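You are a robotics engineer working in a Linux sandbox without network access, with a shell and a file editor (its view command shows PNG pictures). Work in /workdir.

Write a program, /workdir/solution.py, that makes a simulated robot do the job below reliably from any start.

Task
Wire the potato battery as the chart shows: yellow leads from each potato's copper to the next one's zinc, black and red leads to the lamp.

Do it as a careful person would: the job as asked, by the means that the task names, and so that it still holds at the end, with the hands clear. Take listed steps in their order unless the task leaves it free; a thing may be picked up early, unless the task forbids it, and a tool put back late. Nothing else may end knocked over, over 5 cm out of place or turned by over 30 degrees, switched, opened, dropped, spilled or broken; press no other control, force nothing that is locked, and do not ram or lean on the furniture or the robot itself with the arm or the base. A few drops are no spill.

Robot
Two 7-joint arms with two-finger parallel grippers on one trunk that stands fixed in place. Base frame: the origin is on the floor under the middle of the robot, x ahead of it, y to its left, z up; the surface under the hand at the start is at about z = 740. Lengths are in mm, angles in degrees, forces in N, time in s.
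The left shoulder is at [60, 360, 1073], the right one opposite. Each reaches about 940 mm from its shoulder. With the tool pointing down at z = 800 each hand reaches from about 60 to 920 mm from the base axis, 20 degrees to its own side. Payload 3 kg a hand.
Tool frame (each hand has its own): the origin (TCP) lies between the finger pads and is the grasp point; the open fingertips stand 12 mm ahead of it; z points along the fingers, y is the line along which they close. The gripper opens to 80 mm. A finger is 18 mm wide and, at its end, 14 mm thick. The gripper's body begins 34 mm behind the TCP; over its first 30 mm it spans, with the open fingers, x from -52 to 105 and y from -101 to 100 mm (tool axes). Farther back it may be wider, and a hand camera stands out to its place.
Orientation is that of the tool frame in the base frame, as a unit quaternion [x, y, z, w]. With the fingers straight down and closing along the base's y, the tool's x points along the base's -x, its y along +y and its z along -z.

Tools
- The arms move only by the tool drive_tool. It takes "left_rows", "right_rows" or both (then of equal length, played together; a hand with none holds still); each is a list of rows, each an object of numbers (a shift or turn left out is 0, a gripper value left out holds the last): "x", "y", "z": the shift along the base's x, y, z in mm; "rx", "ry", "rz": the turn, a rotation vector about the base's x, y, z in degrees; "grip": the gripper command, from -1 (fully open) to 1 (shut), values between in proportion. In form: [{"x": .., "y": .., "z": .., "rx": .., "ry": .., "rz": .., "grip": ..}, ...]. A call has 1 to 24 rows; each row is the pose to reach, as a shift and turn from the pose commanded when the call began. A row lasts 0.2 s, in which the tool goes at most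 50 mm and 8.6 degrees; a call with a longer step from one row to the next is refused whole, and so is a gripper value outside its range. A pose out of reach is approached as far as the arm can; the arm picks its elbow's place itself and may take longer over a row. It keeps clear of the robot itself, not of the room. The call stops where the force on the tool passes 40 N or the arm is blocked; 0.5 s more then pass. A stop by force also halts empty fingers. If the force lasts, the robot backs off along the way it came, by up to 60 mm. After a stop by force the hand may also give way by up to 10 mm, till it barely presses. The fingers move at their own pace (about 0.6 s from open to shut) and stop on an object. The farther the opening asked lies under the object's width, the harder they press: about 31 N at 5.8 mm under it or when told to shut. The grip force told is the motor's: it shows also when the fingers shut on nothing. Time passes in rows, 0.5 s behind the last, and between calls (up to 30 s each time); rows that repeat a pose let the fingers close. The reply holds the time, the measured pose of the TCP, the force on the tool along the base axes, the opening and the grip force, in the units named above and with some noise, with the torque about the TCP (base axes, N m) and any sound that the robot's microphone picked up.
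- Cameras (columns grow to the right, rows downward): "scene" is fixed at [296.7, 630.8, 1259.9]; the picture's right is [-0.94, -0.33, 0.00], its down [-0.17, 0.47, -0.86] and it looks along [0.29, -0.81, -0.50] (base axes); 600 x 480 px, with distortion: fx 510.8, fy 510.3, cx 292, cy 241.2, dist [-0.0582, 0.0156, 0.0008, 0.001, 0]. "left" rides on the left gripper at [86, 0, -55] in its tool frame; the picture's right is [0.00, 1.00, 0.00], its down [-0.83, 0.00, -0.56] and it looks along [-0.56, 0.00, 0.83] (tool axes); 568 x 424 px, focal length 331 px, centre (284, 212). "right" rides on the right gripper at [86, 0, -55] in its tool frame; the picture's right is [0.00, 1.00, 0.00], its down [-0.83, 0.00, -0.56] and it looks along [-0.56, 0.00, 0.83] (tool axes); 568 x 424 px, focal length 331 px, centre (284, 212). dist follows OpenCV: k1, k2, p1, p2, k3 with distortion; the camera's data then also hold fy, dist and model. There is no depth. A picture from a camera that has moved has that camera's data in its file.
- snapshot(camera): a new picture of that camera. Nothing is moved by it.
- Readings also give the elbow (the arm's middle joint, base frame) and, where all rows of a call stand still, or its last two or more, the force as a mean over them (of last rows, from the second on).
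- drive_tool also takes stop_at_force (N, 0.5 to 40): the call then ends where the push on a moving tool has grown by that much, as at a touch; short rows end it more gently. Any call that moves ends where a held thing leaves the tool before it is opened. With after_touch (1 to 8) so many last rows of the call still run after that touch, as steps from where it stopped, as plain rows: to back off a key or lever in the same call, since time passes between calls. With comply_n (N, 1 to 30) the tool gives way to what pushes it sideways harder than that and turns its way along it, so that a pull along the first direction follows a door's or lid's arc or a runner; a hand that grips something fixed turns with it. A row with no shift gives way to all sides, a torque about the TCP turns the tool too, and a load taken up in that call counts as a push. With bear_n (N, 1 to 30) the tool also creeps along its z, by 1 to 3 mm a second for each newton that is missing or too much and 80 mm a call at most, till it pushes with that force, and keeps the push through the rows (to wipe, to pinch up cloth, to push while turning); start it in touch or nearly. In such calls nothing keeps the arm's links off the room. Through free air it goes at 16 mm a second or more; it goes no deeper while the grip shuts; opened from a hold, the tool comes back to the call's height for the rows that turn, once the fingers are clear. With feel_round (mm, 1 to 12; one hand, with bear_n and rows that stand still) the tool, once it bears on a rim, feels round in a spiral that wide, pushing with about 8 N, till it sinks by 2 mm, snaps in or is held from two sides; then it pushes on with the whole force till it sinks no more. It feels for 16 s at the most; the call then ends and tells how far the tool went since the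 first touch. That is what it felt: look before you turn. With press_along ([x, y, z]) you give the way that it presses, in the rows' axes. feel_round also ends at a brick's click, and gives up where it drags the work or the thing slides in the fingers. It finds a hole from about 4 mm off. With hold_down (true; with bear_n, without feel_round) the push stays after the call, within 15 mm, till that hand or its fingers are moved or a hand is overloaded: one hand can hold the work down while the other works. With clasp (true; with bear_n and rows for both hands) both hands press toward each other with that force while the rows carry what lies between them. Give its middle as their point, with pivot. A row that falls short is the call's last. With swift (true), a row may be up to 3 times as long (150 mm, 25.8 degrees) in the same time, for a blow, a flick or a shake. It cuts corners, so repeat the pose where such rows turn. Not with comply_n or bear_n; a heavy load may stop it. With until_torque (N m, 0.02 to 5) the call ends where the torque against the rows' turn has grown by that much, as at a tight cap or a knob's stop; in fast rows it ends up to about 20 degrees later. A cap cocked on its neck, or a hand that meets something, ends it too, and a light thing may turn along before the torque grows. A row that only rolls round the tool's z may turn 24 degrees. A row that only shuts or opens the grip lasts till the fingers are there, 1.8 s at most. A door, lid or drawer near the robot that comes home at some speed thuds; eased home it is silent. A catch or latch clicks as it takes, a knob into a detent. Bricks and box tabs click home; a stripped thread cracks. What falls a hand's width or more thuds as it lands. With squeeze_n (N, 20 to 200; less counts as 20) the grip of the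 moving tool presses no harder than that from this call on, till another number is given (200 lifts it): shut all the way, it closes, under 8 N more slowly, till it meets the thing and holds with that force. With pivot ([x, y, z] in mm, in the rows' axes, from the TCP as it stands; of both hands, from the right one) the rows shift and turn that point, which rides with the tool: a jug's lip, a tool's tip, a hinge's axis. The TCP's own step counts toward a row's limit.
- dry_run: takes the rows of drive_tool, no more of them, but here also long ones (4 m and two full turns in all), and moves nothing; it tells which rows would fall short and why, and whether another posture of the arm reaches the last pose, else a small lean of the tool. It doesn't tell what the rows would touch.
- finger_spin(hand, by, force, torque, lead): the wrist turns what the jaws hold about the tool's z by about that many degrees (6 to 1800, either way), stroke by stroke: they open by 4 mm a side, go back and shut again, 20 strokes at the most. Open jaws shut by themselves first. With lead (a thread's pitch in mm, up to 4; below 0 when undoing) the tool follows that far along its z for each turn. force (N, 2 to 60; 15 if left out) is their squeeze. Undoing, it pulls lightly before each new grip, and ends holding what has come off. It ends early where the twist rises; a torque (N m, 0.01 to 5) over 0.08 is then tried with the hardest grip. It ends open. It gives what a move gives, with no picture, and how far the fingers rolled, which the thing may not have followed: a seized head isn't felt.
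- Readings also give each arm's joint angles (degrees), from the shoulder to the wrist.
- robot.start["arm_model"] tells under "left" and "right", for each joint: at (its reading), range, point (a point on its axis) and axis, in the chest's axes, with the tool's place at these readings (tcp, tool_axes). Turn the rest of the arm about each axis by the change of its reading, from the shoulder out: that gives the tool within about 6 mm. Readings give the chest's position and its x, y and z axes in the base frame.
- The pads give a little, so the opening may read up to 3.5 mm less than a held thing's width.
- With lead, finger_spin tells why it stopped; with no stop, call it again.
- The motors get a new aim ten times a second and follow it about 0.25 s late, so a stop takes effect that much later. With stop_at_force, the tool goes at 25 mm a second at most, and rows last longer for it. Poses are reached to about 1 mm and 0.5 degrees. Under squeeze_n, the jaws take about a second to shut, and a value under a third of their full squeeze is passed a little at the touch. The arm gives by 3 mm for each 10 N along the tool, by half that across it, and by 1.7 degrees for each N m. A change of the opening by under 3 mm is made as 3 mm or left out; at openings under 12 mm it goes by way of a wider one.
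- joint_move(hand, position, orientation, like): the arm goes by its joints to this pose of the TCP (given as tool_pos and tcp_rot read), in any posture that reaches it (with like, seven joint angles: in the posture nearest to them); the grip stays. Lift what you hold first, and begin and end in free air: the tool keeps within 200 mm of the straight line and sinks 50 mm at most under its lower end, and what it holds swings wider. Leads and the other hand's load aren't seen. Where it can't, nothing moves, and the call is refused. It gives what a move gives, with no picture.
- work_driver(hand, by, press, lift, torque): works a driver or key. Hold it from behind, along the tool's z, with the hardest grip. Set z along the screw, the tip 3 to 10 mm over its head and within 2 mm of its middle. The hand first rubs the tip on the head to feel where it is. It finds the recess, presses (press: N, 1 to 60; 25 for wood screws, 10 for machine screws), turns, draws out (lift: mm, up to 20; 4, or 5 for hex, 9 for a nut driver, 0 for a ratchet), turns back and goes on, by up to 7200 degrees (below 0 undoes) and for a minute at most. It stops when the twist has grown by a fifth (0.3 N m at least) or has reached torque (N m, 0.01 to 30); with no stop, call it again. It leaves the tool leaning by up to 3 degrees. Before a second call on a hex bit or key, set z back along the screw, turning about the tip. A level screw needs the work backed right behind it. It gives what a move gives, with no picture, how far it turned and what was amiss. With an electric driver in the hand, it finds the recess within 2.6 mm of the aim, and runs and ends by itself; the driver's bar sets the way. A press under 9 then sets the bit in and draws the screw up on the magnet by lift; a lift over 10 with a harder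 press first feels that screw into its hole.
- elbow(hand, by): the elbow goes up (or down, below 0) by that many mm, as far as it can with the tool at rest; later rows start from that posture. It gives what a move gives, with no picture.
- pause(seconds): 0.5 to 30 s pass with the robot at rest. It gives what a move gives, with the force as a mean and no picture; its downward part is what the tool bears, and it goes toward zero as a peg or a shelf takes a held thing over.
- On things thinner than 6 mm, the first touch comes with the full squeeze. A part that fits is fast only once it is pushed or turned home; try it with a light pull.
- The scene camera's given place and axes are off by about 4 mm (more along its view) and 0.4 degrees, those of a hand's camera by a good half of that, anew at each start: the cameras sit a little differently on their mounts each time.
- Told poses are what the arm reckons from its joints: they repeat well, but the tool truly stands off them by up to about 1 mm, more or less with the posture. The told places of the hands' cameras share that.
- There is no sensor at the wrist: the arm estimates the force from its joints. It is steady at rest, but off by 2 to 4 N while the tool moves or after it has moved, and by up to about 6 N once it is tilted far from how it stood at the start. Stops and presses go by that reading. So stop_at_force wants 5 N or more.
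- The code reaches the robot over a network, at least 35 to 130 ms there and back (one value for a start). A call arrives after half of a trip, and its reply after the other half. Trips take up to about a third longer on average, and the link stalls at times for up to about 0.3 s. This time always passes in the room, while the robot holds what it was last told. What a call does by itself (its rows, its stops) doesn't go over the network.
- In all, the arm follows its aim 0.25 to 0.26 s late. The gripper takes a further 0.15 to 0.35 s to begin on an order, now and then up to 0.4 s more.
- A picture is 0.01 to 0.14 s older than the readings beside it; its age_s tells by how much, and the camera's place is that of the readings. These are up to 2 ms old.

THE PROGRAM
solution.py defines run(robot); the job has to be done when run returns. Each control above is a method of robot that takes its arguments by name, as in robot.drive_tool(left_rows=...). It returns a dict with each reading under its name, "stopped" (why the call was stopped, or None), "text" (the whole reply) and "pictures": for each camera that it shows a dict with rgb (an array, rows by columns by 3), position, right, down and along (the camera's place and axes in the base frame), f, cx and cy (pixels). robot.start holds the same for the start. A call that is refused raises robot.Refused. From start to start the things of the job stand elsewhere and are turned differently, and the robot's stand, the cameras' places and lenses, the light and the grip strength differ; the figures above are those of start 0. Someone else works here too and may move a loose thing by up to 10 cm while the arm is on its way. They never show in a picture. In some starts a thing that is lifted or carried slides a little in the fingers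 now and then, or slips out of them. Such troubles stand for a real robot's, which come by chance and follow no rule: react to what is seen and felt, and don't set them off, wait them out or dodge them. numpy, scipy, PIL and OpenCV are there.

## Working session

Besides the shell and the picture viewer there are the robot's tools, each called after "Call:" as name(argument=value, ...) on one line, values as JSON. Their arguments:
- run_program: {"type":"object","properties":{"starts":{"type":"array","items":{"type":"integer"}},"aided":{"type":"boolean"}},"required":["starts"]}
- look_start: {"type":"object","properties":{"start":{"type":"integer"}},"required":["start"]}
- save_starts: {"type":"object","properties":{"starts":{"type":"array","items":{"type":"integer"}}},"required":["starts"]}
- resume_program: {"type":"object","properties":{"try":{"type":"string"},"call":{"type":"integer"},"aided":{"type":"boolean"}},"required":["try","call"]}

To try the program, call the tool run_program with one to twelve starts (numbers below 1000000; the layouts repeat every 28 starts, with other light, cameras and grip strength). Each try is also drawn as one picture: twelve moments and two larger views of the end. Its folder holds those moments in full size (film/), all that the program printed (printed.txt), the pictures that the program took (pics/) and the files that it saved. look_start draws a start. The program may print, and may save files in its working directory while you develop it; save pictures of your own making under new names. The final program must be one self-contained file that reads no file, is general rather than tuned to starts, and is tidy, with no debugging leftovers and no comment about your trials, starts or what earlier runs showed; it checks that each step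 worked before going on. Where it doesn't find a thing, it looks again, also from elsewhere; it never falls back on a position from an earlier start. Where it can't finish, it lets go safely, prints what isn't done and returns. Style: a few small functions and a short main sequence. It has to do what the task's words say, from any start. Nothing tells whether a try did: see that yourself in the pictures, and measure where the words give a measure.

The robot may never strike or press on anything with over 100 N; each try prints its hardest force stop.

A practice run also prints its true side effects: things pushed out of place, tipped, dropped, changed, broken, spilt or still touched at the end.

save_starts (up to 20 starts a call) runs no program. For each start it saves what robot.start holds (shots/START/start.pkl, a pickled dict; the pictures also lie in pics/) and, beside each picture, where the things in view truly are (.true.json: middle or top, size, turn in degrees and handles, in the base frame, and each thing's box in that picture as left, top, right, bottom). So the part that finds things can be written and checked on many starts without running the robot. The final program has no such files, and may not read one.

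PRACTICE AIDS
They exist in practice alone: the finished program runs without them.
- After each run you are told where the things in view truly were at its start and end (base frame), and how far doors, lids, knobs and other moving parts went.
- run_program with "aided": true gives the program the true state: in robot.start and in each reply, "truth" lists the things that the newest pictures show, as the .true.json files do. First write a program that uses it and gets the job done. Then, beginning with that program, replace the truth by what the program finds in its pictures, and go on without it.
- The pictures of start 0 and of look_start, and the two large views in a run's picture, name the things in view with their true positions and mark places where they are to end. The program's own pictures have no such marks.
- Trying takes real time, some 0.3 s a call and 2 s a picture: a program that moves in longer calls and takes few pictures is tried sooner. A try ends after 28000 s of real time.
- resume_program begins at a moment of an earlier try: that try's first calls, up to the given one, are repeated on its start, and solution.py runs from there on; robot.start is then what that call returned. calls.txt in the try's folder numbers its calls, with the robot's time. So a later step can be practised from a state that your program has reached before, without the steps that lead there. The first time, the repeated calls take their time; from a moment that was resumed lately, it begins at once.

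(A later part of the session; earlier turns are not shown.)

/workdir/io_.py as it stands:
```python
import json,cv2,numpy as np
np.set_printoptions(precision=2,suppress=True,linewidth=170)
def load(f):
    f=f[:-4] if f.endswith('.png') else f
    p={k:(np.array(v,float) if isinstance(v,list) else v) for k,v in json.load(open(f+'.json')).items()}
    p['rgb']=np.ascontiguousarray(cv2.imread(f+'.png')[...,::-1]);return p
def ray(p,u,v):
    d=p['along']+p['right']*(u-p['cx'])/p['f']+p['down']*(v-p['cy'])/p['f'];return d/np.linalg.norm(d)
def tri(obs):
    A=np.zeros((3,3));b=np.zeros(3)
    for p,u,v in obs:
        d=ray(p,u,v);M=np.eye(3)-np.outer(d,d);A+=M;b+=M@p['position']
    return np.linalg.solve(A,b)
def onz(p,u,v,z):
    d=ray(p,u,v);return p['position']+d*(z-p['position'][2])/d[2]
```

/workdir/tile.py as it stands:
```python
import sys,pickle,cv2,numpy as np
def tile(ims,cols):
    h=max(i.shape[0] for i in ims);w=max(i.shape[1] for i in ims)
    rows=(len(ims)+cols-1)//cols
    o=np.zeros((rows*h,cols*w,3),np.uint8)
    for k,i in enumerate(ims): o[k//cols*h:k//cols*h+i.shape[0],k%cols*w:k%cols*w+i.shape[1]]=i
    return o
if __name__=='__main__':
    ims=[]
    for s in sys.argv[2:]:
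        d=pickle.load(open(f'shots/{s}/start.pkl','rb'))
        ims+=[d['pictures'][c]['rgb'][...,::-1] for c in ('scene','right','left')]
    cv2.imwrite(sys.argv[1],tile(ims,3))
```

```bash
cd /workdir && cat src/80_pass.py; python vi.py 038_start222 3 1.0 494 497 500 598 601 604
```

```text
# ---------------------------------------------------------------- passing a lead between the hands

def hang_point(scenery, hand):
    return np.array([np.clip(scenery.board.middle[0] + 40, 510, 580), 70 * SIDE[hand], scenery.table + 590])


def sideways(hand, pitch=0.0):
    """Tool axes that point at the other hand's side, pitched down, with the camera underneath."""
    return turn(X, SIDE[hand] * pitch) @ frame(-SIDE[hand] * Y, -Z)


def upright(hand, scenery):
    """Tool axes for plugging in: fingers down, the camera on the far side from the other hand."""
    return scenery.board.R @ frame(-Z, SIDE[hand] * Y)


def hold_up(rig, scenery, hand):
    """Lets the lead in a hand hang free over the middle of the table."""
    position, R = rig.aim[hand][0], upright(hand, scenery)
    if position[2] < scenery.table + 480:
        rig.move({hand: rig.within_reach(hand, (np.r_[position[:2], scenery.table + 520], rig.aim[hand][1]))}, 30)
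    rig.move({hand: (hang_point(scenery, hand), R)}, 30)


def look_across(rig, hand, target, back, spread):
    """Three pictures of what hangs at a target, from side by side."""
    pictures = []
    for aside in (0, -spread, spread):
        rig.move({hand: (target + back * SIDE[hand] * Y + aside * X, sideways(hand))})
        pictures.append(rig.look(hand))
    return pictures


def hangs_clear(plugs, cord, top):
    """Whether the lowest of the plugs hangs well below the rest, as the end of a single lead does."""
    lowest = top[2] - plugs[0].middle[2]
    second = max([top[2] - plug.middle[2] for plug in plugs[1:] if plug.score > 0.78], default=0)
    below = (cord[:, 2] < plugs[0].middle[2] - 30) & (np.linalg.norm((cord - plugs[0].middle)[:, :2], axis=1) < 50)
    return 140 < lowest < CORD + 75 and second < max(min(lowest - 20, CORD + 80 - lowest), 80) and below.sum() < 13


def find_hanging(rig, hand, colour, kinds):
    """The lowest plug of the lead that hangs from the other hand; where none is seen, it may still be swinging."""
    top = rig.aim[OTHER[hand]][0]
    for below, back in ((290, 220), (230, 170), (300, 160)):
        pictures = look_across(rig, hand, top - below * Z, back, 70)
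        cords = {shade: hanging_cord(pictures, shade, top) for shade in COLOURS}
        plugs = hanging_plugs(pictures, cords[colour], kinds)
        note(rig, 'hang', *[v for p in plugs for v in (p.kind, p.score, (p.middle - top).round(), round(angle(p.axis, -Z)))], [len(c) for c in cords.values()])  # dev
        if any(len(cord) > 40 for shade, cord in cords.items() if shade != colour):
            raise Setback("another lead hangs on this one")
        if plugs and hangs_clear(plugs, np.concatenate(list(cords.values())), top):
            return plugs[0]
        if plugs and plugs[0].score > 0.8 and top[2] - plugs[0].middle[2] > 230:
            break
        rig.wait(1 if plugs else 20)
    raise Setback("no plug was seen hanging clear")


def find_dangling(rig, hand, kind, floor):
    """The plug that dangles just under the other hand's fingers; it has to leave the hand room above the floor."""
    top = rig.aim[OTHER[hand]][0]
    pictures = look_across(rig, hand, top - 45 * Z, 130, 45)
    fits = [fit_plug(pictures, kind, top - below * Z + 15 * SIDE[hand] * Y, -Z, 11.0, 0.3) for below in (35, 50, 65, 80)]
    note(rig, 'dangle', *[v for p in fits for v in (p.score, (p.middle - top).round(), round(angle(p.axis, -Z)))])  # dev
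    plugs = [plug for plug in fits if plug.score > 0.65 and plug.axis[2] < -0.7 and floor + 118 < plug.middle[2] < top[2] - 22]
    if not plugs:
        raise Setback("no plug was seen dangling clear")
    return max(plugs, key=lambda plug: plug.score)


def side_grip(hand, plug):
    """Tool axes for taking a hanging plug from the side."""
    ahead = -SIDE[hand] * Y
    return frame(ahead - plug.axis * (ahead @ plug.axis), plug.axis)


def best_spin(rig, hand, plug):
    """How far the other hand should turn the hanging plug for an easy grasp, with a strip edge-on."""
    def cost(spin):
        turned = plug.in_room((np.zeros(3), turn(Z, spin)))
        R = side_grip(hand, turned)
        askew, rise, roll = np.degrees(np.arcsin([abs(turned.strip @ R[:, 1]), R[2, 2], abs(R[2, 1])]))
        awkward = max(askew - 25, 0) + max(rise - 15, 0) + max(-rise - 30, 0) + 0.5 * max(roll - 25, 0)
        return 0.3 * askew + awkward + 0.1 * abs(spin) + 10 * (spin != 0)

    holder = OTHER[hand]
    position, R = rig.aim[holder]
    spins = sorted(range(-180, 180, 5), key=cost)
    return next((spin for spin in spins if rig.plan(holder, (position, turn(Z, spin) @ R))[2] > 6), 0)


def look_closely(rig, hand, plug):
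    pictures = look_across(rig, hand, plug.middle, 75, 45)
    rough = fit_plug(pictures, plug.kind, plug.middle, unit(plug.axis - 0.2 * Z), 4.0, 0.3)
    plug = sharpen(pictures, rough)
    if plug.kind == "copper":
        plug.strip = strip_direction(pictures, plug)
    note(rig, 'near', plug.kind, rough.score, plug.score, plug.axis, plug.strip, true_error(rig, plug))  # dev
    if rough.score < 0.6:
        raise LostFromSight("the hanging plug was lost from sight")
    return plug


def present(rig, hand, plug):
    """Has the hanging plug turned to suit the hand; returns it as seen from close by."""
    holder = OTHER[hand]
    for tries_left in (3, 2, 1, 0):
        plug = look_closely(rig, hand, plug)
        spin = best_spin(rig, hand, plug)
        if not spin or not tries_left:
            return plug
        note(rig, 'spin', spin)  # dev
        top, R = rig.aim[holder]
        rig.move({hand: (plug.middle + 130 * SIDE[hand] * Y, sideways(hand))})
        for part, rise in ((0.5, 15), (1, 0)):
            M = turn(Z, part * spin)
            rig.move({holder: (plug.middle + M @ (top - plug.middle) + rise * Z, M @ R)})
        rig.wait(1.5)
        plug = Plug(plug.kind, plug.middle, M @ plug.axis)


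def catch(rig, hand, find, *wanted):
    """Finds a hanging plug and takes it from the side, at its shoulder; returns it in the tool's axes."""
    for _ in range(4):
        rig.grip(hand, 80)
        try:
            plug = present(rig, hand, find(rig, hand, *wanted))
        except LostFromSight:
            continue
        R, shoulder = side_grip(hand, plug), plug.at(BODY / 2 + 0.5)
        rig.move({hand: (shoulder - 60 * R[:, 2], R)})
        rig.grip(hand, 32)
        rig.move({hand: (shoulder, R)}, 15)
        rig.grip(hand, 0)
        if rig.has_plug(hand):
            rig.look(hand)  # dev
            return plug.in_tool((shoulder, R))
        note(rig, 'recatch', rig.width(hand))  # dev
        rig.grip(hand, 40)
        rig.move({hand: (shoulder - 80 * R[:, 2], R)})
    raise Setback("the hanging plug could not be caught")


def swing_round(rig, scenery, hand, height, offset):
    """The hand that has caught a plug tips over and goes to a height, while the other comes round to an offset from it."""
    holder = OTHER[hand]
    position, above = rig.aim[hand][0], rig.aim[holder][0] - rig.aim[hand][0]
    spans = np.linalg.norm(above), np.linalg.norm(offset)
    halfway = unit(unit(above) + unit(offset)) * min(0.8 * spans[0], spans[1])
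    for part, apart in ((0.25, (halfway + 0.8 * above) * 0.55), (0.55, halfway), (1, offset)):
        station = position + part * (scenery.table + height - position[2]) * Z
        rig.move({hand: (station, sideways(hand, V_PITCH * part)), holder: (station + apart, upright(holder, scenery))}, 30)
        if not rig.has_plug(hand):
            raise Setback("the plug slipped from the fingers")


def take_over(rig, scenery, hand):
    """The other hand lowers its end of the lead, lets go and draws back."""
    holder = OTHER[hand]
    span = 0.78 * np.linalg.norm(rig.aim[holder][0] - rig.aim[hand][0])
    apart = np.clip(span, 135, 175)
    swing_round(rig, scenery, hand, 520, apart * SIDE[holder] * Y - np.sqrt(max(span ** 2 - apart ** 2, 0)) * Z)
    rig.grip(holder, 80)
    rig.shift(holder, (260 - apart) * SIDE[holder] * Y + 50 * Z)


def grip_behind(rig, giver, held):
    """The pose in which the other hand takes the giver's plug by its rear half, just clear of the giver's fingers."""
    edge = np.r_[box_points([-9], [0], np.arange(-27, 13)), box_points(np.arange(-9, 10), [0], [12])] - held.middle * [1, 0, 1]
    along = min(edge[np.abs(edge @ np.cross(held.axis, Y)) < 9.5] @ held.axis, default=np.inf) - 13.5
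    if abs(along) > 18 or held.axis[0] < 0.6:
        raise Setback("the plug has slid too far in the fingers")
    plug = held.in_room(rig.pose(giver))
    return plug.at(along), frame(plug.axis, -rig.pose(giver)[1][:, 2])


def look_from_behind(rig, hand, held):
    """Brings a hand up to the plug that the other holds; returns the plug as it sits there now."""
    giver, pictures = OTHER[hand], []
    goal, R = grip_behind(rig, giver, held)
    rig.move({hand: (goal - 150 * R[:, 2], R)})
    rig.grip(hand, 36)
    for aside in (-40, 40, 0):
        rig.move({hand: (goal - 60 * R[:, 2] + aside * R[:, 1], R)})
        pictures.append(rig.look(hand))
    if not rig.has_plug(giver):
        raise Setback("the plug slipped from the fingers")
    plug = held.in_room(rig.pose(giver))
    rough = max((fit_plug(pictures, plug.kind, plug.middle, plug.axis, *wide) for wide in ((2.0, 0.1), (5.0, 0.3))), key=lambda fit: fit.score)
    seen = sharpen(pictures, rough).in_tool(rig.pose(giver))
    seen.axis = seen.clamped().axis
    note(rig, 'behind', rough.score, seen.score, seen.middle, seen.axis[2], true_error(rig, seen.in_room(rig.pose(giver)), rig.pose(giver)[1]))  # dev
    return seen if rough.score > 0.5 else held


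def measure_strip(rig, hand, held):
    """The direction of the held copper strip's width, from both hands' pictures."""
    giver, pictures = OTHER[hand], [rig.look(hand)]
    position, R = rig.aim[giver]
    for by in (0 * X, -45 * Y, 45 * Y, -45 * X):
        rig.move({giver: (position + R @ by, R)})
        pictures.append(rig.look(giver))
    return strip_direction(pictures, sharpen(pictures[1:], held.in_room(rig.pose(hand)))) @ rig.pose(hand)[1]


def hand_over(rig, hand, held):
    """Takes the plug from the other hand, from behind and along its axis; returns it in the tool's axes."""
    giver = OTHER[hand]
    for _ in range(3):
        held = look_from_behind(rig, hand, held)
        goal, R = grip_behind(rig, giver, held)
        rig.move({hand: (goal - 48 * R[:, 2], R)})
        rig.move({hand: (goal, R)}, 10)
        rig.grip(hand, 0)
        if rig.has_plug(hand):
            taken = held.in_room(rig.pose(giver)).in_tool(rig.pose(hand)).clamped()
            rig.grip(giver, 36)
            rig.shift(giver, 20 * R[:, 2] - 70 * rig.aim[giver][1][:, 2], 20)
            if taken.kind == "copper":
                taken.strip = measure_strip(rig, hand, taken)
            rig.shift(giver, 190 * SIDE[giver] * Y)
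            note(rig, 'taken', rig.width(hand), taken.middle, taken.axis[0], taken.strip)  # dev
            return taken
        note(rig, 'regrip', rig.width(hand))  # dev
        rig.look(hand)  # dev
        rig.grip(hand, 36)
        rig.move({hand: (goal - 150 * R[:, 2], R)}, 20)
    raise Setback("the plug could not be handed over")
```

View /workdir/view/a.png

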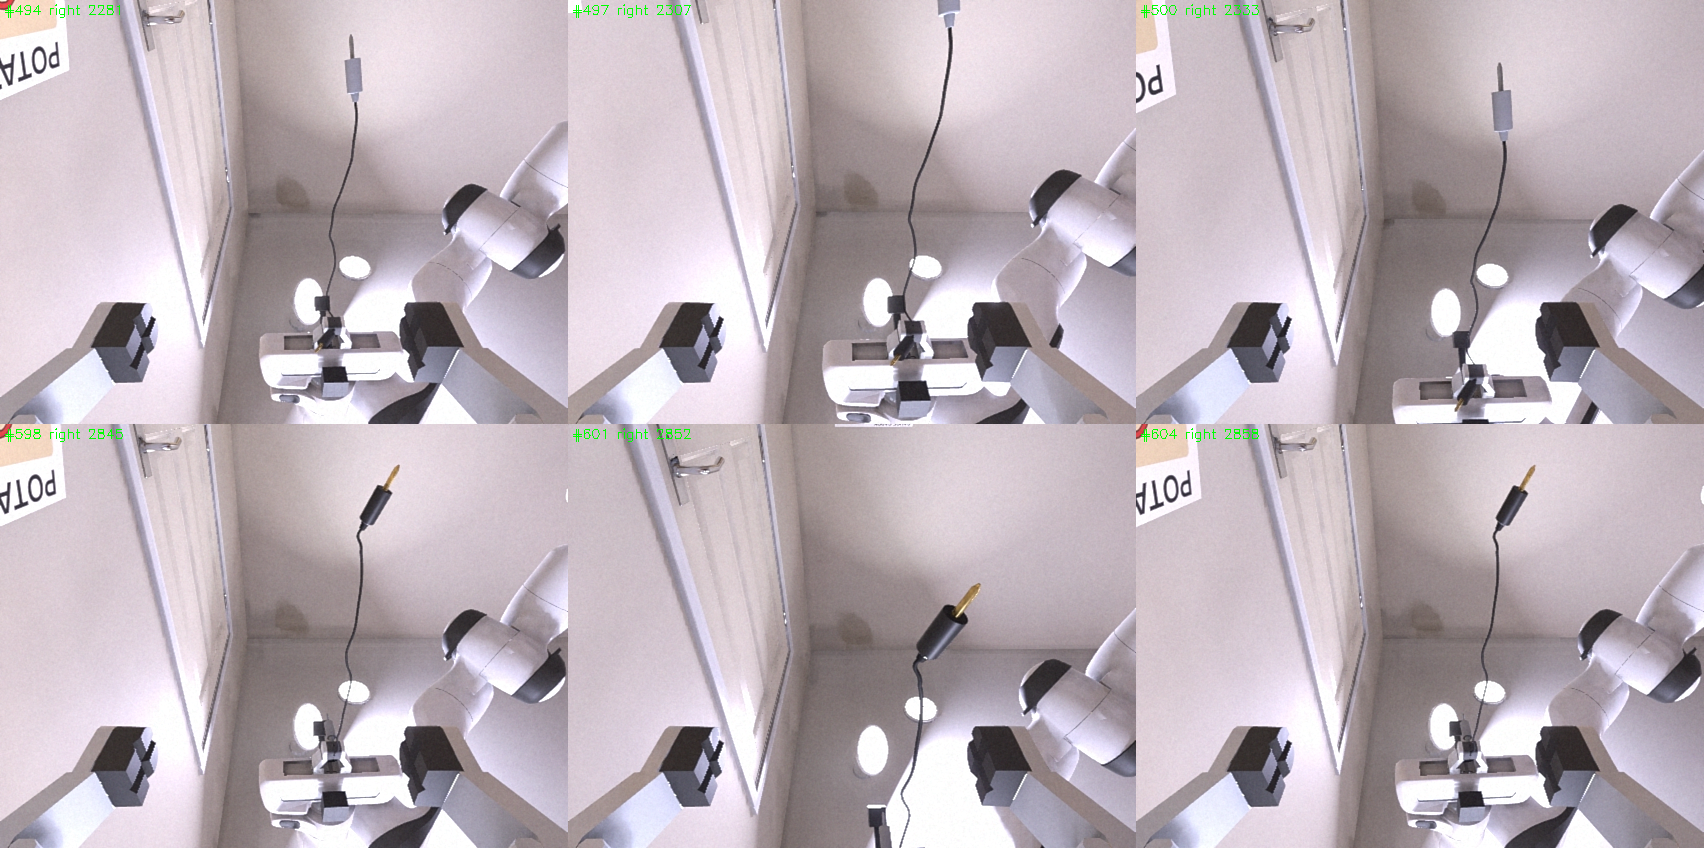

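```bash
cd /workdir && cat data.py vw.py devlib.py; grep -n "tint" src/*.py; ls runs/038_start222 | head -30; head -30 runs/038_start222/notes.txt
```

```text
from devlib import *
from io_ import load
import os
def load_survey(run):
    f=run+'/cal.pkl'
    pics=[Picture(load(f),'left' if 'left' in f else 'right',80,np.zeros(6),USUAL_TINT) for f in sorted(glob.glob(run+'/pics/*.png')) if '000_' not in f and 'scene' not in f]
    if not os.path.exists(f):
        b,c=calibrate(pics,rough_board(pics[:2])); pickle.dump((b.middle,rotvec(b.R)[2],c),open(f,'wb'))
    m,y,c=pickle.load(open(f,'rb')); b=Board(m,y)
    for p in pics: p.correct(c[p.hand])
    for h in HANDS:
        t=tint_of([p for p in pics if p.hand==h],b)
        for p in pics:
            if p.hand==h: p.balance(t)
    return b,pics
def rgb(p): return np.ascontiguousarray(p.rgb[...,::-1])
RUNS=sorted(glob.glob('/workdir/runs/01[01]_start*'),key=lambda r:int(r.split('start')[1]))
def read_log(run):
    f=open(run+'/looks.pkl','rb'); log=[]
    try:
        while True: log.append(pickle.load(f))
    except (EOFError,pickle.UnpicklingError): pass
    return log[0] if isinstance(log[0],list) else log
def load_run(run,tag=None,idx=None):
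    """pictures of a recorded run, each with .meta"""
    log=read_log(run); files=sorted([f for f in glob.glob(run+'/pics/*.png') if not os.path.basename(f).startswith('000_')],key=lambda f:int(os.path.basename(f).split('_')[0]))[-len(log):]
    out=[]; cal=pickle.load(open(run+'/state.pkl','rb')) if os.path.exists(run+'/state.pkl') else None
    for i,(f,m) in enumerate(zip(files,log)):
        m['i']=i
        if idx is not None and i not in idx: continue
        if tag is None or (tag(m['tag']) if callable(tag) else m['tag']==tag):
            p=Picture(load(f),m['hand'],m['poses'][m['hand']],m['width'],cal[0][m['hand']] if cal else m['corr'],cal[1][m['hand']] if cal else m['tint']); p.meta=m; p.file=f; out.append(p)
    return out
from data import *
from tile import tile
def label(p,s):
    i=cv2.resize(rgb(p),None,fx=s,fy=s,interpolation=cv2.INTER_AREA if s<1 else cv2.INTER_CUBIC); cv2.putText(i,p.file.split('start')[1].split('/')[0]+' '+p.meta['tag']+' '+os.path.basename(p.file)[:-4],(4,14),0,.42,(0,255,0),1); return i
if __name__=='__main__':
    # vw.py cols scale regex runs...
    import re
    ims=[label(p,float(sys.argv[2])) for r in sys.argv[4:] for p in load_run(r,lambda t:re.match(sys.argv[3],t))]
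    print(len(ims)); cv2.imwrite('view/a.png',tile(ims,int(sys.argv[1])))
import glob,pickle,sys,time
for _f in sorted(glob.glob('/workdir/src/*.py')): exec(compile(open(_f).read(),_f,'exec'))
np.set_printoptions(precision=2,suppress=True,linewidth=170)
class _R:
    def __init__(s,r,start): s.__dict__['r']=r; s.__dict__['start']=start
    def __getattr__(s,k): return getattr(s.r,k)
def resumed(robot):
    S=pickle.load(open('/workdir/shots/0/start.pkl','rb'))
    rig=Rig(_R(robot,S)); rig.wait(.5); rig.aim={h:rig.pose(h) for h in HANDS}; return rig
def rep(rig,h,tag=''):
    o=rig.state; note(rig,tag,h,'t',o['t'],(o['stopped'] or '')[:40],o[h+'_tool_pos'],'F',o[h+'_contact_force'],'w',o[h+'_grip_width'],[l[:150] for l in o['text'].split('\n') if 'sound' in l or 'felt' in l or 'heard' in l or 'short' in l])
def truth(rig,cam,name='plug'):
    return [t for t in rig.robot.snapshot(camera=cam).get('truth',[]) if name in t['name']]
def record(rig):
    """logs each picture's meta data (and truth) in order"""
    log=[]; rig.tag='ready'; rig.truth=None
    def look(hand):
        o=rig.robot.snapshot(camera=hand); d=o['pictures'][hand]
        log.append(dict(hand=hand,width=rig.width(hand),corr=rig.correction[hand],tint=rig.tint[hand],truth=o.get('truth'),tag=rig.tag,mark=rig.__dict__.pop('mark',None),t=rig.state['t'],poses={h:rig.pose(h) for h in HANDS}))
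        rig.truth=o.get('truth'); rig.nlook=len(log)-1
        with open('looks.pkl','ab') as f: pickle.dump(log[-1],f)
        log[-1]=None
        return Picture(d,hand,rig.pose(hand),rig.width(hand),rig.correction[hand],rig.tint[hand])
    rig.look=look
def save_state(rig,sc): pickle.dump((rig.correction,rig.tint,sc.board.middle,sc.board.R,{k:v for k,v in sc.__dict__.items() if k not in("board","point","local")}),open("state.pkl","wb"))
def load_state(run,rig=None):
    c,t,m,R,d=pickle.load(open(run+"/state.pkl","rb")); sc=Scenery.__new__(Scenery); sc.__dict__.update(d); sc.board=Board(m,rotvec(R)[2]); sc.point,sc.local=sc.board.point,sc.board.local
    if 'without_board' not in d: sc.without_board=np.where((np.abs(sc.x)<102)&(sc.y>-159)&(sc.y<222),sc.table,sc.heights).astype(np.float32)
    if rig: rig.correction,rig.tint=c,t
    return sc
def _fmt(v):
    if isinstance(v,np.ndarray): return '['+' '.join(_fmt(x) for x in v)+']'
    if isinstance(v,(float,np.floating)): return ('%.2f'%v if abs(v)<1.5 else '%.1f'%v).rstrip('0').rstrip('.')
    return str(v)
def note(rig,*a):
    with open('notes.txt','a') as f: print('%4.0f'%rig.state['t'],'#%d'%getattr(rig,'nlook',0),*[_fmt(v) for v in a],file=f)
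    if a[0] in ('END',): print(*a,rig.state['t'])
def true_error(rig,plug,R=np.eye(3)):
    T=[t for t in (rig.truth or []) if 'plug' in t['name'] and np.linalg.norm(t['centre']-plug.middle)<30]
    if not T: return ''
    t=min(T,key=lambda t:np.linalg.norm(t['centre']-plug.middle)); s=''
    if plug.kind=='copper' and t['tilt']<12: s=' yaw %d/%d'%(np.degrees(np.arctan2(plug.strip[1],plug.strip[0]))%180,t['yaw']%180)
    return 'err'+_fmt(((plug.at(5.5)-t['centre'])@R).round(1))+' tilt %d/%d'%(angle(plug.axis,-Z),t['tilt'])+s
def peek(rig,hand,what,holder=None):
    rig.mark=(what,holder or hand); rig.look(hand)
import os
def log_reply(rig):
    o=rig.state; t=o['text']
    if o['stopped'] or 'out of reach' in t: note(rig,'STOP',(o['stopped'] or 'reach '+t.split('as the arm can:')[-1].split('(')[-1])[:70],*[rig.force(h) for h in HANDS])
    for l in t.split('\n'):
        if 'heard' in l and l.strip()!='heard: snap': note(rig,'SOUND',l[:50])
def save_job(job):
    with open('jobs.pkl','ab') as f: pickle.dump((job.rig.state['t'],{k:v for k,v in job.__dict__.items() if k in('filled','home','failures','anchor','free_end','other_plugs','other_cords','unwired')}),f)
def load_job(run,rig,t):
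    job=Job(rig,load_state(run,rig)); f=open(run+'/jobs.pkl','rb')
    try:
        while True:
            u,d=pickle.load(f)
            if u<=t+.5: job.__dict__.update(d)
    except EOFError: return job
src/10_base.py:123:def logarithm(picture, tint):
src/10_base.py:125:    return cv2.LUT(picture.rgb, np.float32(np.log(np.arange(256.0) + 10)[:, None, None] - tint))
src/10_base.py:131:    def __init__(self, data, hand, pose, opening, correction, tint):
src/10_base.py:132:        self.hand, self.pose, self.tint, self.rgb, self.maps = hand, pose, tint, data["rgb"], {}
src/10_base.py:144:        return logarithm(self, tuple(self.tint))
src/20_motion.py:73:        self.tint = {hand: USUAL_TINT for hand in HANDS}
src/20_motion.py:181:        return Picture(data, hand, self.pose(hand), self.width(hand), self.correction[hand], self.tint[hand])
src/30_board.py:124:def tint_of(pictures, board):
src/30_board.py:127:    flesh = np.concatenate([(p.lookup(p.log, points) + p.tint)[p.lookup(p.clear, points) > 0.9] for p in pictures])
src/75_take.py:37:    rig.tint = {hand: tint_of([p for p in pictures if p.hand == hand], board) for hand in HANDS}
src/75_take.py:39:        picture.tint = rig.tint[picture.hand]
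calls.txt
film
film.png
jobs.pkl
looks.pkl
notes.txt
pics
printed.txt
solution.py
state.pkl
  92 #53 drift [7 -44 -33 152 -24 68 -9] [-15 -38 -13 153 -9 64 -22]
  96 #53 plain [-30 -37 1 154 0 63 -30] [-30 -37 0 154 0 64 -30] [0.1 -0.6 0.3] [-0.5 0.2 -0.2]
  96 #53 board [-0.41 0.06 0.05] -0.88
  96 #53 GRASP yellow right ['left', 'right'] None [-71 -185 -18] 14.7 o13
 135 #54 closed 1.5 [0.5 -1.3 0.7]
 166 #59 hang copper 0.88 [6 -11 -234] 19 zinc 0.94 [8 18 -183] 6 [14, 0, 0]
 166 #59 SETBACK no plug was seen hanging clear
 242 #82 drift [-29 -37 -1 153 -0 64 -30] [-39 -37 9 153 6 64 -34]
 245 #82 plain [-29 -37 -0 154 -0 63 -29] [-30 -37 0 153 0 64 -30] [0.3 -0.2 0.4] [-0.6 0 0.4]
 245 #82 board [-0.44 0.06 0.04] -0.93
 245 #82 GRASP yellow left ['left', 'right'] copper [-169 -36 -41] -9.2 o21
 282 #83 closed 11.6 [1.1 -0.6 1.1]
 313 #89 hang [85, 0, 0]
 339 #92 hang [114, 0, 0]
 365 #95 hang [71, 16, 0]
 386 #95 SETBACK no plug was seen hanging clear
 463 #118 drift [-30 -36 0 153 0 64 -29] [-38 -37 8 154 6 63 -34]
 466 #118 plain [-30 -37 0 153 0 64 -29] [-30 -37 1 154 0 63 -30] [-0.5 -0.2 0.2] [0.7 -0.2 -0.5]
 466 #118 board [-0.48 -0.02 0] -0.95
 466 #118 GRASP yellow right ['left', 'right'] None [-27 -439 -35] 30 o13
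 502 #119 closed 0.6 [1.2 -0.8 2.4]
 532 #124 hang zinc 1 [0 16 -296] 16 [69, 0, 0]
 537 #127 near zinc 0.9 0.65 [0.05 -0.27 -0.96] [0 0 0] 
 563 #131 behind 0.56 0.58 [-14.9 1.34 0.56] -0.01 
 572 #131 taken 12 [-0.31 0 7.9] -0 [0 0 0]
 585 #134 hang copper 1.1 [5 10 -299] 17 [94, 0, 0]
 590 #137 near copper 0.96 0.68 [0.1 -0.3 -0.95] [-0.61 0.73 -0.29] 
 590 #137 spin -40
 600 #140 near copper 0.92 0.68 [-0.11 -0.29 -0.95] [-0.07 -0.95 0.3] 
 616 #142 hold right 12 0.65 [-0.38 -0.38 7.8] 0.01 
```

```bash
cd /workdir && cat src/60_layout.py src/95_main.py
```

```text
# ---------------------------------------------------------------- what lies on the table

def survey(rig, middle):
    """Overlapping pictures of the whole table, taken by both hands."""
    pictures = []
    for row, (x, lean) in enumerate(((-200, 20), (-110, 15), (-20, 28))):
        for column in range(4)[::(-1) ** row]:
            goals = {}
            for hand, first in (("left", 455), ("right", 25)):
                eye = middle + [x, first - 135 * min(column, 3 - (hand == "left")) - 45 * (row % 2), 275]
                goals[hand] = rig.within_reach(hand, viewpoint(eye, eye + turn(Y, -lean) @ -Z, -X))
            rig.move(goals)
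            pictures += [rig.look(hand) for hand in HANDS if column < 3 or hand == "right"]
    return pictures


def directions(points):
    """Each cord point's direction, and whether the cord runs evenly on both sides of it."""
    along, even = np.zeros((len(points), 3)), np.zeros(len(points), bool)
    for i, group in enumerate(cKDTree(points).query_ball_point(points, 11.0)):
        middle = points[group].mean(0)
        spread, axes = np.linalg.eigh((points[group] - middle).T @ (points[group] - middle))
        along[i] = axes[:, 2]
        even[i] = spread[2] > 0.88 * (spread.sum() + 1) and np.linalg.norm(points[i] - middle) < 2.5
    return along, even


def lies_under(points):
    """For each cord point, whether its smooth run of cord passes under another run."""
    along, even = directions(points)
    pairs = cKDTree(points).query_pairs(26, output_type="ndarray")
    gaps = np.diff(points[pairs], axis=1)
    aside = np.linalg.norm(np.cross(gaps, along[pairs]), axis=2).max(1)
    pairs = pairs[even[pairs].all(1) & (aside < 1.5 + 0.25 * np.linalg.norm(gaps[:, 0], axis=1))]
    run = csgraph.connected_components(sparse.coo_matrix((np.ones(len(pairs)), pairs.T), (len(points),) * 2))[1]
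    middles, owner = points[pairs].mean(1), run[pairs[:, 0]]
    overlapping = cKDTree(middles[:, :2]).query_ball_point(middles[:, :2], 2.5)
    covered = [np.any((middles[group, 2] > middles[i, 2] + 3) & (owner[group] != owner[i])) for i, group in enumerate(overlapping)]
    return np.bincount(owner, covered, len(points))[run] > 2


def cord_ends(points):
    """The places where traced cords end, each with its outward direction."""
    ends = []
    for point, group in zip(points, cKDTree(points).query_ball_point(points, 14.0)):
        outward = point - points[group].mean(0)
        last = np.linalg.norm(outward) > 4 and ((points[group] - point) @ unit(outward)).max() < 0.8
        if last and all(np.linalg.norm(point - end) > 8 for end, _ in ends):
            ends.append((point, unit(outward)))
    return ends


class Layout:
    """The cords and loose plugs that a survey shows; seated are the holes that have a plug in them."""

    def __init__(self, pictures, scenery, seated):
        self.pictures, self.scenery, self.seated, self.plugs = pictures, scenery, np.reshape(seated, (-1, 3)), []
        self.cords = {colour: trace_cords(pictures, scenery, colour) for colour in COLOURS}
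        self.find_racked()
        for kind in ("copper", "red", "black"):
            self.find_lying(kind, 0.87 if kind == "black" else 0.8)
        bodies = cKDTree(np.reshape([plug.at(np.arange(-10.0, 32, 3)) for plug in self.plugs], (-1, 3)))
        self.cords = {colour: points[bodies.query(points)[0] > RADIUS] for colour, points in self.cords.items()}

    def views(self, point):
        return sorted((p for p in self.pictures if self.scenery.shows(p, point)), key=lambda p: np.linalg.norm(p.eye - point))[:6]

    def is_new(self, point):
        known = [plug.middle for plug in self.plugs] + [*(self.seated + 8 * Z), *(self.seated + 20 * Z), *self.scenery.board.point(LAMP_FITTINGS)]
        return all(np.linalg.norm(point - other) > 11 for other in known) and len(self.views(point)) > 1

    def standing(self, hole, kind):
        """The upright plug in or over a hole that fits the pictures best."""
        middles = hole + box_points((-1.5, 0, 1.5), (-1.5, 0, 1.5), BODY / 2 + np.arange(-2.0, 16))
        scores = likeness(self.views(hole + BODY * Z) or self.pictures, kind, middles, np.tile(-Z, (len(middles), 1)), 1.2)
        return Plug(kind, middles[scores.argmax()], -Z, scores.max())

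    def is_empty(self, hole, kind, fast):
        """Whether the pictures show the bare hole; for a plug that was not fast in it, it is enough that they show nothing like it."""
        sightings = sum(find_hole(p, hole, 2.5) is not None for p in self.pictures if self.scenery.shows(p, hole + 2 * Z))
        return sightings > 2 or (not fast and self.standing(hole, kind).score < (0.45 if sightings > 1 else 0.25 if kind == "zinc" else 0.4))

    def find_racked(self):
        for hole in self.scenery.rack_holes:
            plug = max((self.standing(hole, kind) for kind in ("copper", "red", "black", "zinc")), key=lambda plug: plug.score)
            if plug.score > 0.6:
                self.plugs.append(self.with_cord(plug, [-1]))

    def find_lying(self, kind, least_score, steepest=0.8):
        maps = [blob_map(picture, kind, 330) for picture in self.pictures]
        peaks = [np.argwhere((image >= cv2.dilate(image, np.ones((11, 11)))) & (image > 0.55))[:, ::-1] for image in maps]
        points, scores = sweep(self.pictures, maps, peaks, self.scenery, np.arange(5.0, 75, 2), 0)
        tried = []
        for point in points[np.argsort(-scores)][:np.sum(scores > 0.45)]:
            if len(tried) < 16 and all(np.linalg.norm(point - other) > 8 for other in tried) and self.is_new(point):
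                tried.append(point)
                plug = fit_plug(self.views(point), kind, point, np.zeros(3), 2.0, 1.0)
                if plug.score > least_score and abs(plug.axis[2]) < steepest and self.is_new(plug.middle):
                    self.plugs.append(self.with_cord(plug, (-1, 1)))

    def find_zinc(self, colour, wanted, steepest=0.8):
        """Grey plugs look much like the table, so they are sought only at those ends of the cords where one is wanted."""
        fits = [fit_at_end(self.views(end), "zinc", end, outward) for end, outward in cord_ends(self.cords[colour])
                if wanted(end) and self.is_new(end + 21 * outward)]
        for plug in sorted(fits, key=lambda plug: -plug.score):
            if plug.score > 0.65 and abs(plug.axis[2]) < steepest and self.is_new(plug.middle):
                round_it = plug.at(np.linspace(-11, 11, 6))[:, None] + np.outer((-8, -4, 4, 8), unit(np.cross(plug.axis, Z)))
                plug.score -= 0.5 * np.mean([p.lookup(cord_map(p, "yellow"), round_it).max(1) for p in self.views(plug.middle)])
                if plug.score > 0.67:
                    self.plugs.append(self.with_cord(plug, (-1, 1), [colour]))

    def with_cord(self, plug, ends, colours=None):
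        """The plug, turned so that its cord is behind it, with the cord's colour noted."""
        def evidence(colour, end):
            stub = np.mean([p.lookup(cv2.dilate(cord_map(p, colour), np.ones((3, 3))), plug.at(end * np.array([22.0, 25.0, 28.0])))
                            for p in self.views(plug.middle)])
            beyond = np.sum(np.linalg.norm(self.cords[colour] - plug.at(end * 45.0), axis=1) < 14)
            return stub * (0.4 + 0.6 * min(beyond / 4, 1))

        colours = colours or (["yellow", LAMP_LEAD[plug.kind]] if plug.kind in LAMP_LEAD else [plug.kind])
        plug.colour, end = max(itertools.product(colours, ends), key=lambda option: evidence(*option))
        if len(colours) > 1 and evidence(plug.colour, end) < 0.1:
            plug.colour = None
        plug.axis = -end * plug.axis
        return plug

    def busyness(self, points):
        """How much the pictures vary round each point; bare surfaces are even."""
        seen = np.array([np.where(self.scenery.shows(p, points), p.lookup(edge_map(p), points), np.inf) for p in self.pictures])
        return np.minimum(np.sort(seen, 0)[1], 1.0)


@kept
def edge_map(picture):
    smooth = cv2.GaussianBlur(picture.log, (0, 0), 1.0)
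    return cv2.morphologyEx(smooth, cv2.MORPH_GRADIENT, np.ones((5, 5))).max(2)


# ---------------------------------------------------------------- the job

class Job:
    """The wiring, with what is known of its state: the holes that have a plug in them, and those where it is home."""

    def __init__(self, rig, scenery):
        self.rig, self.scenery = rig, scenery
        self.filled, self.home, self.failures = set(), set(), []
        self.layout, self.anchor, self.leash, self.free_end = None, None, CORD, None
        self.unwired, self.other_cords, self.other_plugs = None, None, []

    @property
    def holes(self):
        return {name: self.scenery.board.point(local) for name, local in HOLES.items()}

    def seated(self):
        return np.reshape([self.holes[name] for name in self.filled], (-1, 3))

    def look_round(self, aside):
        """Surveys the table and checks that the plugs put in so far still stand in their holes."""
        rig, self.layout = self.rig, None
        rig.tag = 'survey'  # dev
        pictures = survey(rig, self.scenery.board.middle + aside * Y)
        rig.move({hand: rest(hand) for hand in HANDS})
        note(rig, 'drift', *[np.degrees(rig.joints(hand)).round() for hand in HANDS])  # dev
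        for hand in HANDS:
            rig.unwind(hand, rest(hand))
        note(rig, 'plain', *[np.degrees(rig.joints(hand)).round() for hand in HANDS], *[rig.pose(hand)[0] - rest(hand)[0] for hand in HANDS])  # dev
        self.scenery.place(follow_board(pictures, self.scenery.board))
        note(rig, 'board', *follow_board.last)  # dev
        self.layout = Layout(pictures, self.scenery, self.seated())
        if not self.filled:
            self.unwired = self.layout.cords["yellow"]
        for kind, name in (end for _, ends in LEADS for end in ends.items() if end[1] in self.filled):
            plug = self.layout.standing(self.holes[name], kind)
            note(rig, 'stands', name, plug.score, plug.at(BODY / 2)[2] - self.holes[name][2])  # dev
            if self.layout.is_empty(self.holes[name], kind, name in self.home and kind in LAMP_LEAD):
                note(rig, 'GONE', name)  # dev
                self.filled.discard(name)
                self.home.discard(name)
            elif plug.score > 0.6 and plug.at(BODY / 2)[2] > self.holes[name][2] + 3.5:
                note(rig, 'PROUD', name)  # dev
                self.home.discard(name)
        self.layout.seated = self.seated()

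    def open_leads(self):
        """The leads still to be done; those that are begun come first."""
        leads = [(colour, ends) for colour, ends in LEADS if not self.home.issuperset(ends.values())]
        return sorted(leads, key=lambda lead: self.filled.isdisjoint(lead[1].values()))

    def inserters(self, names):
        """The hands that reach these holes with ease, or else the one that reaches them best."""
        def stretch(hand):
            return max(self.rig.stretch(hand, (self.holes[name] + 40 * Z, upright(hand, self.scenery))) for name in names)

        return [hand for hand in HANDS if stretch(hand) < EASY_REACH - 25] or [min(HANDS, key=stretch)]

    def take(self, finder, grasps, colour, preferred, preference):
        """Closes a hand on the best of the grasps; returns the grasp and the hand."""
        handicap = {hand: preference * (hand not in preferred) for hand in HANDS}
        grasp, hand = choose_grasp(self.rig, self.scenery, finder.ranked(grasps, colour, self.failures), handicap)
        note(self.rig, 'GRASP', colour, hand, preferred, grasp.plug and grasp.plug.kind, self.scenery.local(grasp.target).round(), grasp.cost, 'o%d' % grasp.opening)  # dev
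        self.failures.append((grasp.target, 15, 90))
        close_on(self.rig, self.scenery, hand, grasp, colour)
        return grasp, hand

    def fetch(self, colour, ends):
        """Takes a lead off the table; returns the hand that then has one of its plugs along its axis, and the plug."""
        rig, scenery, inserters = self.rig, self.scenery, self.inserters(ends.values())
        if "zinc" in ends:
            self.layout.find_zinc(colour, scenery.is_hemmed_in)
        finder = GraspFinder(self.layout)
        self.other_cords, self.other_plugs = self.layout.cords["yellow"], [plug.middle for plug in self.layout.plugs]
        _, holder = self.take(finder, [*finder.plug_grasps(colour), *finder.cord_grasps(colour, self.unwired)], colour, inserters, 20)
        lift(rig, scenery, holder)
        while True:
            hold_up(rig, scenery, holder)
            holder = OTHER[holder]
            held = catch(rig, holder, find_hanging, colour, list(ends))
            take_over(rig, scenery, holder)
            if OTHER[holder] in inserters:
                return OTHER[holder], hand_over(rig, OTHER[holder], held)

    def seat(self, hand, held, name, partner=None):
        """Pushes the plug that a hand holds into its hole and lets go."""
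        rig, snaps = self.rig, self.rig.snaps
        carry_to(rig, self.scenery, hand, self.holes[name], partner)
        hole = find_way_in(rig, hand, self.scenery, held, self.holes[name])
        self.filled.add(name)
        self.anchor, self.leash = hole, CORD - 30
        if rig.snaps == snaps:
            push_home(rig, hand, 23)
        if rig.snaps > snaps or press_sleeve(rig, hand, hole):
            self.home.add(name)
        release(rig, self.scenery, hand)
        rig.look(hand)  # dev
        note(rig, 'SEATED' if name in self.home else 'UNSNAPPED', name)  # dev

    def wire(self, colour, ends):
        """Wires a loose lead: one hand catches the second plug and keeps it ready while the first goes in."""
        rig, scenery, thuds = self.rig, self.scenery, self.rig.thuds
        hand, first = self.fetch(colour, ends)
        helper = OTHER[hand]
        if rig.thuds > thuds:
            raise Setback("another lead fell off this one and must not get under the wiring")
        hold_up(rig, scenery, hand)
        second = catch(rig, helper, find_hanging, colour, [kind for kind in ends if kind != first.kind])
        swing_round(rig, scenery, helper, 380, 150 * SIDE[hand] * Y - 130 * Z)
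        self.seat(hand, first, ends[first.kind], helper)
        self.free_end = rig.aim[helper][0] * [1, 1, 0] + self.anchor * Z
        rig.shift(hand, 130 * Z + 20 * SIDE[hand] * Y)
        if os.path.exists('/workdir/DROP') and len(self.filled) == 13 and not self.__dict__.setdefault('dropped', []) and not self.dropped.append(1): rig.grip(helper, 40); raise Setback('DEV DROP')  # dev
        self.seat(hand, hand_over(rig, hand, second), ends[second.kind])

    def find_free_plug(self, colour, kind):
        """The free plug of the lead that is plugged in at the anchor: near where it was last, and not one that lay there before."""
        near, cord = self.anchor if self.free_end is None else self.free_end, self.layout.cords[colour]
        if kind == "zinc":
            self.layout.find_zinc(colour, lambda end: np.linalg.norm(end - near) < 200, steepest=1.0)
        else:
            self.layout.find_lying(kind, 0.8, steepest=1.0)

        def doubt(plug):
            unmoved = cKDTree(self.other_cords).query(cord[cord_distance(cord, plug.at(-24)) < 30])[0] < 2.5
            other = any(np.linalg.norm(plug.middle - middle) < 6 for middle in self.other_plugs) or unmoved.sum() > 0.6 * len(unmoved) + 1
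            return np.linalg.norm(plug.middle - near) + 400 * other + 60 * (plug.colour != colour) - 300 * min(plug.score, 0.85)

        plugs = [plug for plug in self.layout.plugs if plug.kind == kind and np.linalg.norm(plug.middle - self.anchor) < CORD + 30]
        note(self.rig, 'free', *[v for p in plugs for v in (self.scenery.local(p.middle).round(), p.score, p.colour, doubt(p))])  # dev
        if not plugs or min(map(doubt, plugs)) > 60:
            return None
        plug = min(plugs, key=doubt)
        plug = self.layout.with_cord(plug, (-1, 1), [colour])
        self.free_end = plug.middle
        return plug

    def finish(self, colour, kind, name):
        """Lifts the free end of a lead that is plugged in at the anchor, catches its plug and plugs it in."""
        rig, scenery, inserters = self.rig, self.scenery, self.inserters([name])
        plug, finder = self.find_free_plug(colour, kind), GraspFinder(self.layout)
        grasps = [*(finder.free_end_grasps(plug) if plug else ()), *finder.tether_grasps(colour, self.anchor, self.other_cords)]
        grasp, hand = self.take(finder, grasps, colour, inserters, 200)
        helper, self.leash = OTHER[hand], grasp.leash
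        raise_over(rig, scenery, hand, self.anchor, self.leash)
        if not (grasp.dangles and hand in inserters):
            raise Setback("the free end has to be laid down afresh")
        plug_side = np.sign(grasp.R[:, 0] @ (plug.at(-20) - grasp.target))
        rig.move({hand: (rig.aim[hand][0], frame(-Z, plug_side * SIDE[helper] * Y))})
        held = catch(rig, helper, find_dangling, kind, self.anchor[2] + BODY + SLEEVE)
        rig.grip(hand, 50)
        rig.shift(hand, 110 * SIDE[hand] * Y + 60 * Z, 25)
        rig.move({helper: beside(rig, helper, self.anchor + 50 * Z)}, 25)
        self.seat(hand, hand_over(rig, hand, held), name)

    def press_home(self, name):
        """Presses a plug home that stands proud in its hole."""
        rig, hand, hole = self.rig, self.inserters([name])[0], self.holes[name]
        rig.grip(hand, 22)
        for station in way_to(rig, self.scenery, hand, hole + (BODY + 26) * Z, upright(hand, self.scenery)):
            rig.move({hand: station})
        if press_sleeve(rig, hand, hole):
            self.home.add(name)
        release(rig, self.scenery, hand)
        if name not in self.home:
            raise Setback("a plug did not go home")

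    def advance(self, colour, ends):
        """Does what is left to do on one lead."""
        self.rig.tag = 'lead'  # dev
        missing = [(kind, name) for kind, name in ends.items() if name not in self.filled]
        standing = [name for name in ends.values() if name in self.filled]
        self.anchor = self.holes[standing[0]] if standing else None
        if not standing:
            self.wire(colour, ends)
        elif missing:
            self.finish(colour, *missing[0])
        else:
            self.press_home(next(name for name in standing if name not in self.home))
        self.free_end = None

    def let_go(self):
        """Sets down whatever the hands hold: in front of the board if it is plugged in, else at the table's end."""
        rig, scenery = self.rig, self.scenery
        other, keeper = sorted(HANDS, key=lambda hand: (rig.shut[hand], rig.has_plug(hand), rig.pose(hand)[0][2]))
        if not rig.shut[keeper]:
            return
        rise = scenery.table + 420 - rig.aim[other][0][2]
        if rig.shut[other] and self.anchor is None and rise > 0:
            rig.move({hand: (rig.aim[hand][0] + rise * Z, rig.aim[hand][1]) for hand in HANDS}, 25)
        self.clear_hand(other)
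        things = np.concatenate([*self.layout.cords.values(), np.repeat(scenery.rack_holes, 8, 0)])
        if self.anchor is None:
            self.failures.append((park(rig, scenery, keeper, things), 100, 60))
        else:
            self.free_end = lay_in_front(rig, scenery, keeper, self.anchor, self.leash, things)

    def clear_hand(self, hand):
        """Opens a hand and takes it back from whatever it was at."""
        rig = self.rig
        position, R = rig.aim[hand]
        if position[2] < self.scenery.table + 130:
            release(rig, self.scenery, hand)
        elif position[2] > self.scenery.table + 180 and rig.missed(hand, rest(hand)):
            rig.grip(hand, max(rig.width(hand), 50))
            attempt(rig, rig.shift, hand, -60 * R[:, 2], 20)
        rig.grip(hand, 80)
        withdraw(rig, self.scenery, hand)

    def clear_hands(self):
        for hand in sorted(HANDS, key=lambda hand: -self.rig.pose(hand)[0][2]):
            attempt(self.rig, self.clear_hand, hand)


def withdraw(rig, scenery, hand):
    """Takes an empty hand up and out to its resting place."""
    position, R = rig.aim[hand]
    above = rig.within_reach(hand, (np.r_[position[:2], max(position[2], scenery.table + 300)], R))[0]
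    for station in (position + min(above[2] - position[2], 70) * Z, above, np.r_[rest(hand)[0][:2], above[2]]):
        attempt(rig, rig.move, {hand: (station, R)})
    rig.unwind(hand, rest(hand))


def attempt(rig, step, *arguments):
    """Runs a step; returns its result (True if it has none), or None if it did not work."""
    try:
        return step(*arguments) or True
    except (Setback, rig.robot.Refused) as trouble:
        print(f"{rig.state['t']:.0f} s: {trouble}")
        note(rig, 'SETBACK', trouble)  # dev
        return None


def work(job):
    """Wires lead after lead till a survey shows all plugs in their holes."""
    rig, setbacks = job.rig, 0
    while setbacks < PATIENCE:
        looked = attempt(rig, job.look_round, 35 * np.sin(2.4 * setbacks))
        if looked and not job.open_leads():
            return
        if not (looked and attempt(rig, job.advance, *job.open_leads()[0])):
            setbacks += 1
            rig.tag = 'undo'  # dev
            for hand in HANDS: rig.look(hand)  # dev
            attempt(rig, job.let_go)
        job.clear_hands()
        save_job(job)  # dev
        if os.path.exists('/workdir/STOP'): return  # dev


def run(robot):
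    rig = Rig(robot)
    record(rig)  # dev
    scenery = attempt(rig, get_ready, rig, 0) or attempt(rig, get_ready, rig, 25) or attempt(rig, get_ready, rig, -25)
    if not scenery:
        print("Not done: the board was not found, so no lead was wired")
        return
    job = Job(rig, scenery)
    save_state(rig, job.scenery)  # dev
    work(job)
    for colour, ends in job.open_leads():
        print(f"Not done: the {colour} lead between", " and ".join(ends.values()))
    note(rig, 'END', len(job.home))  # dev
```

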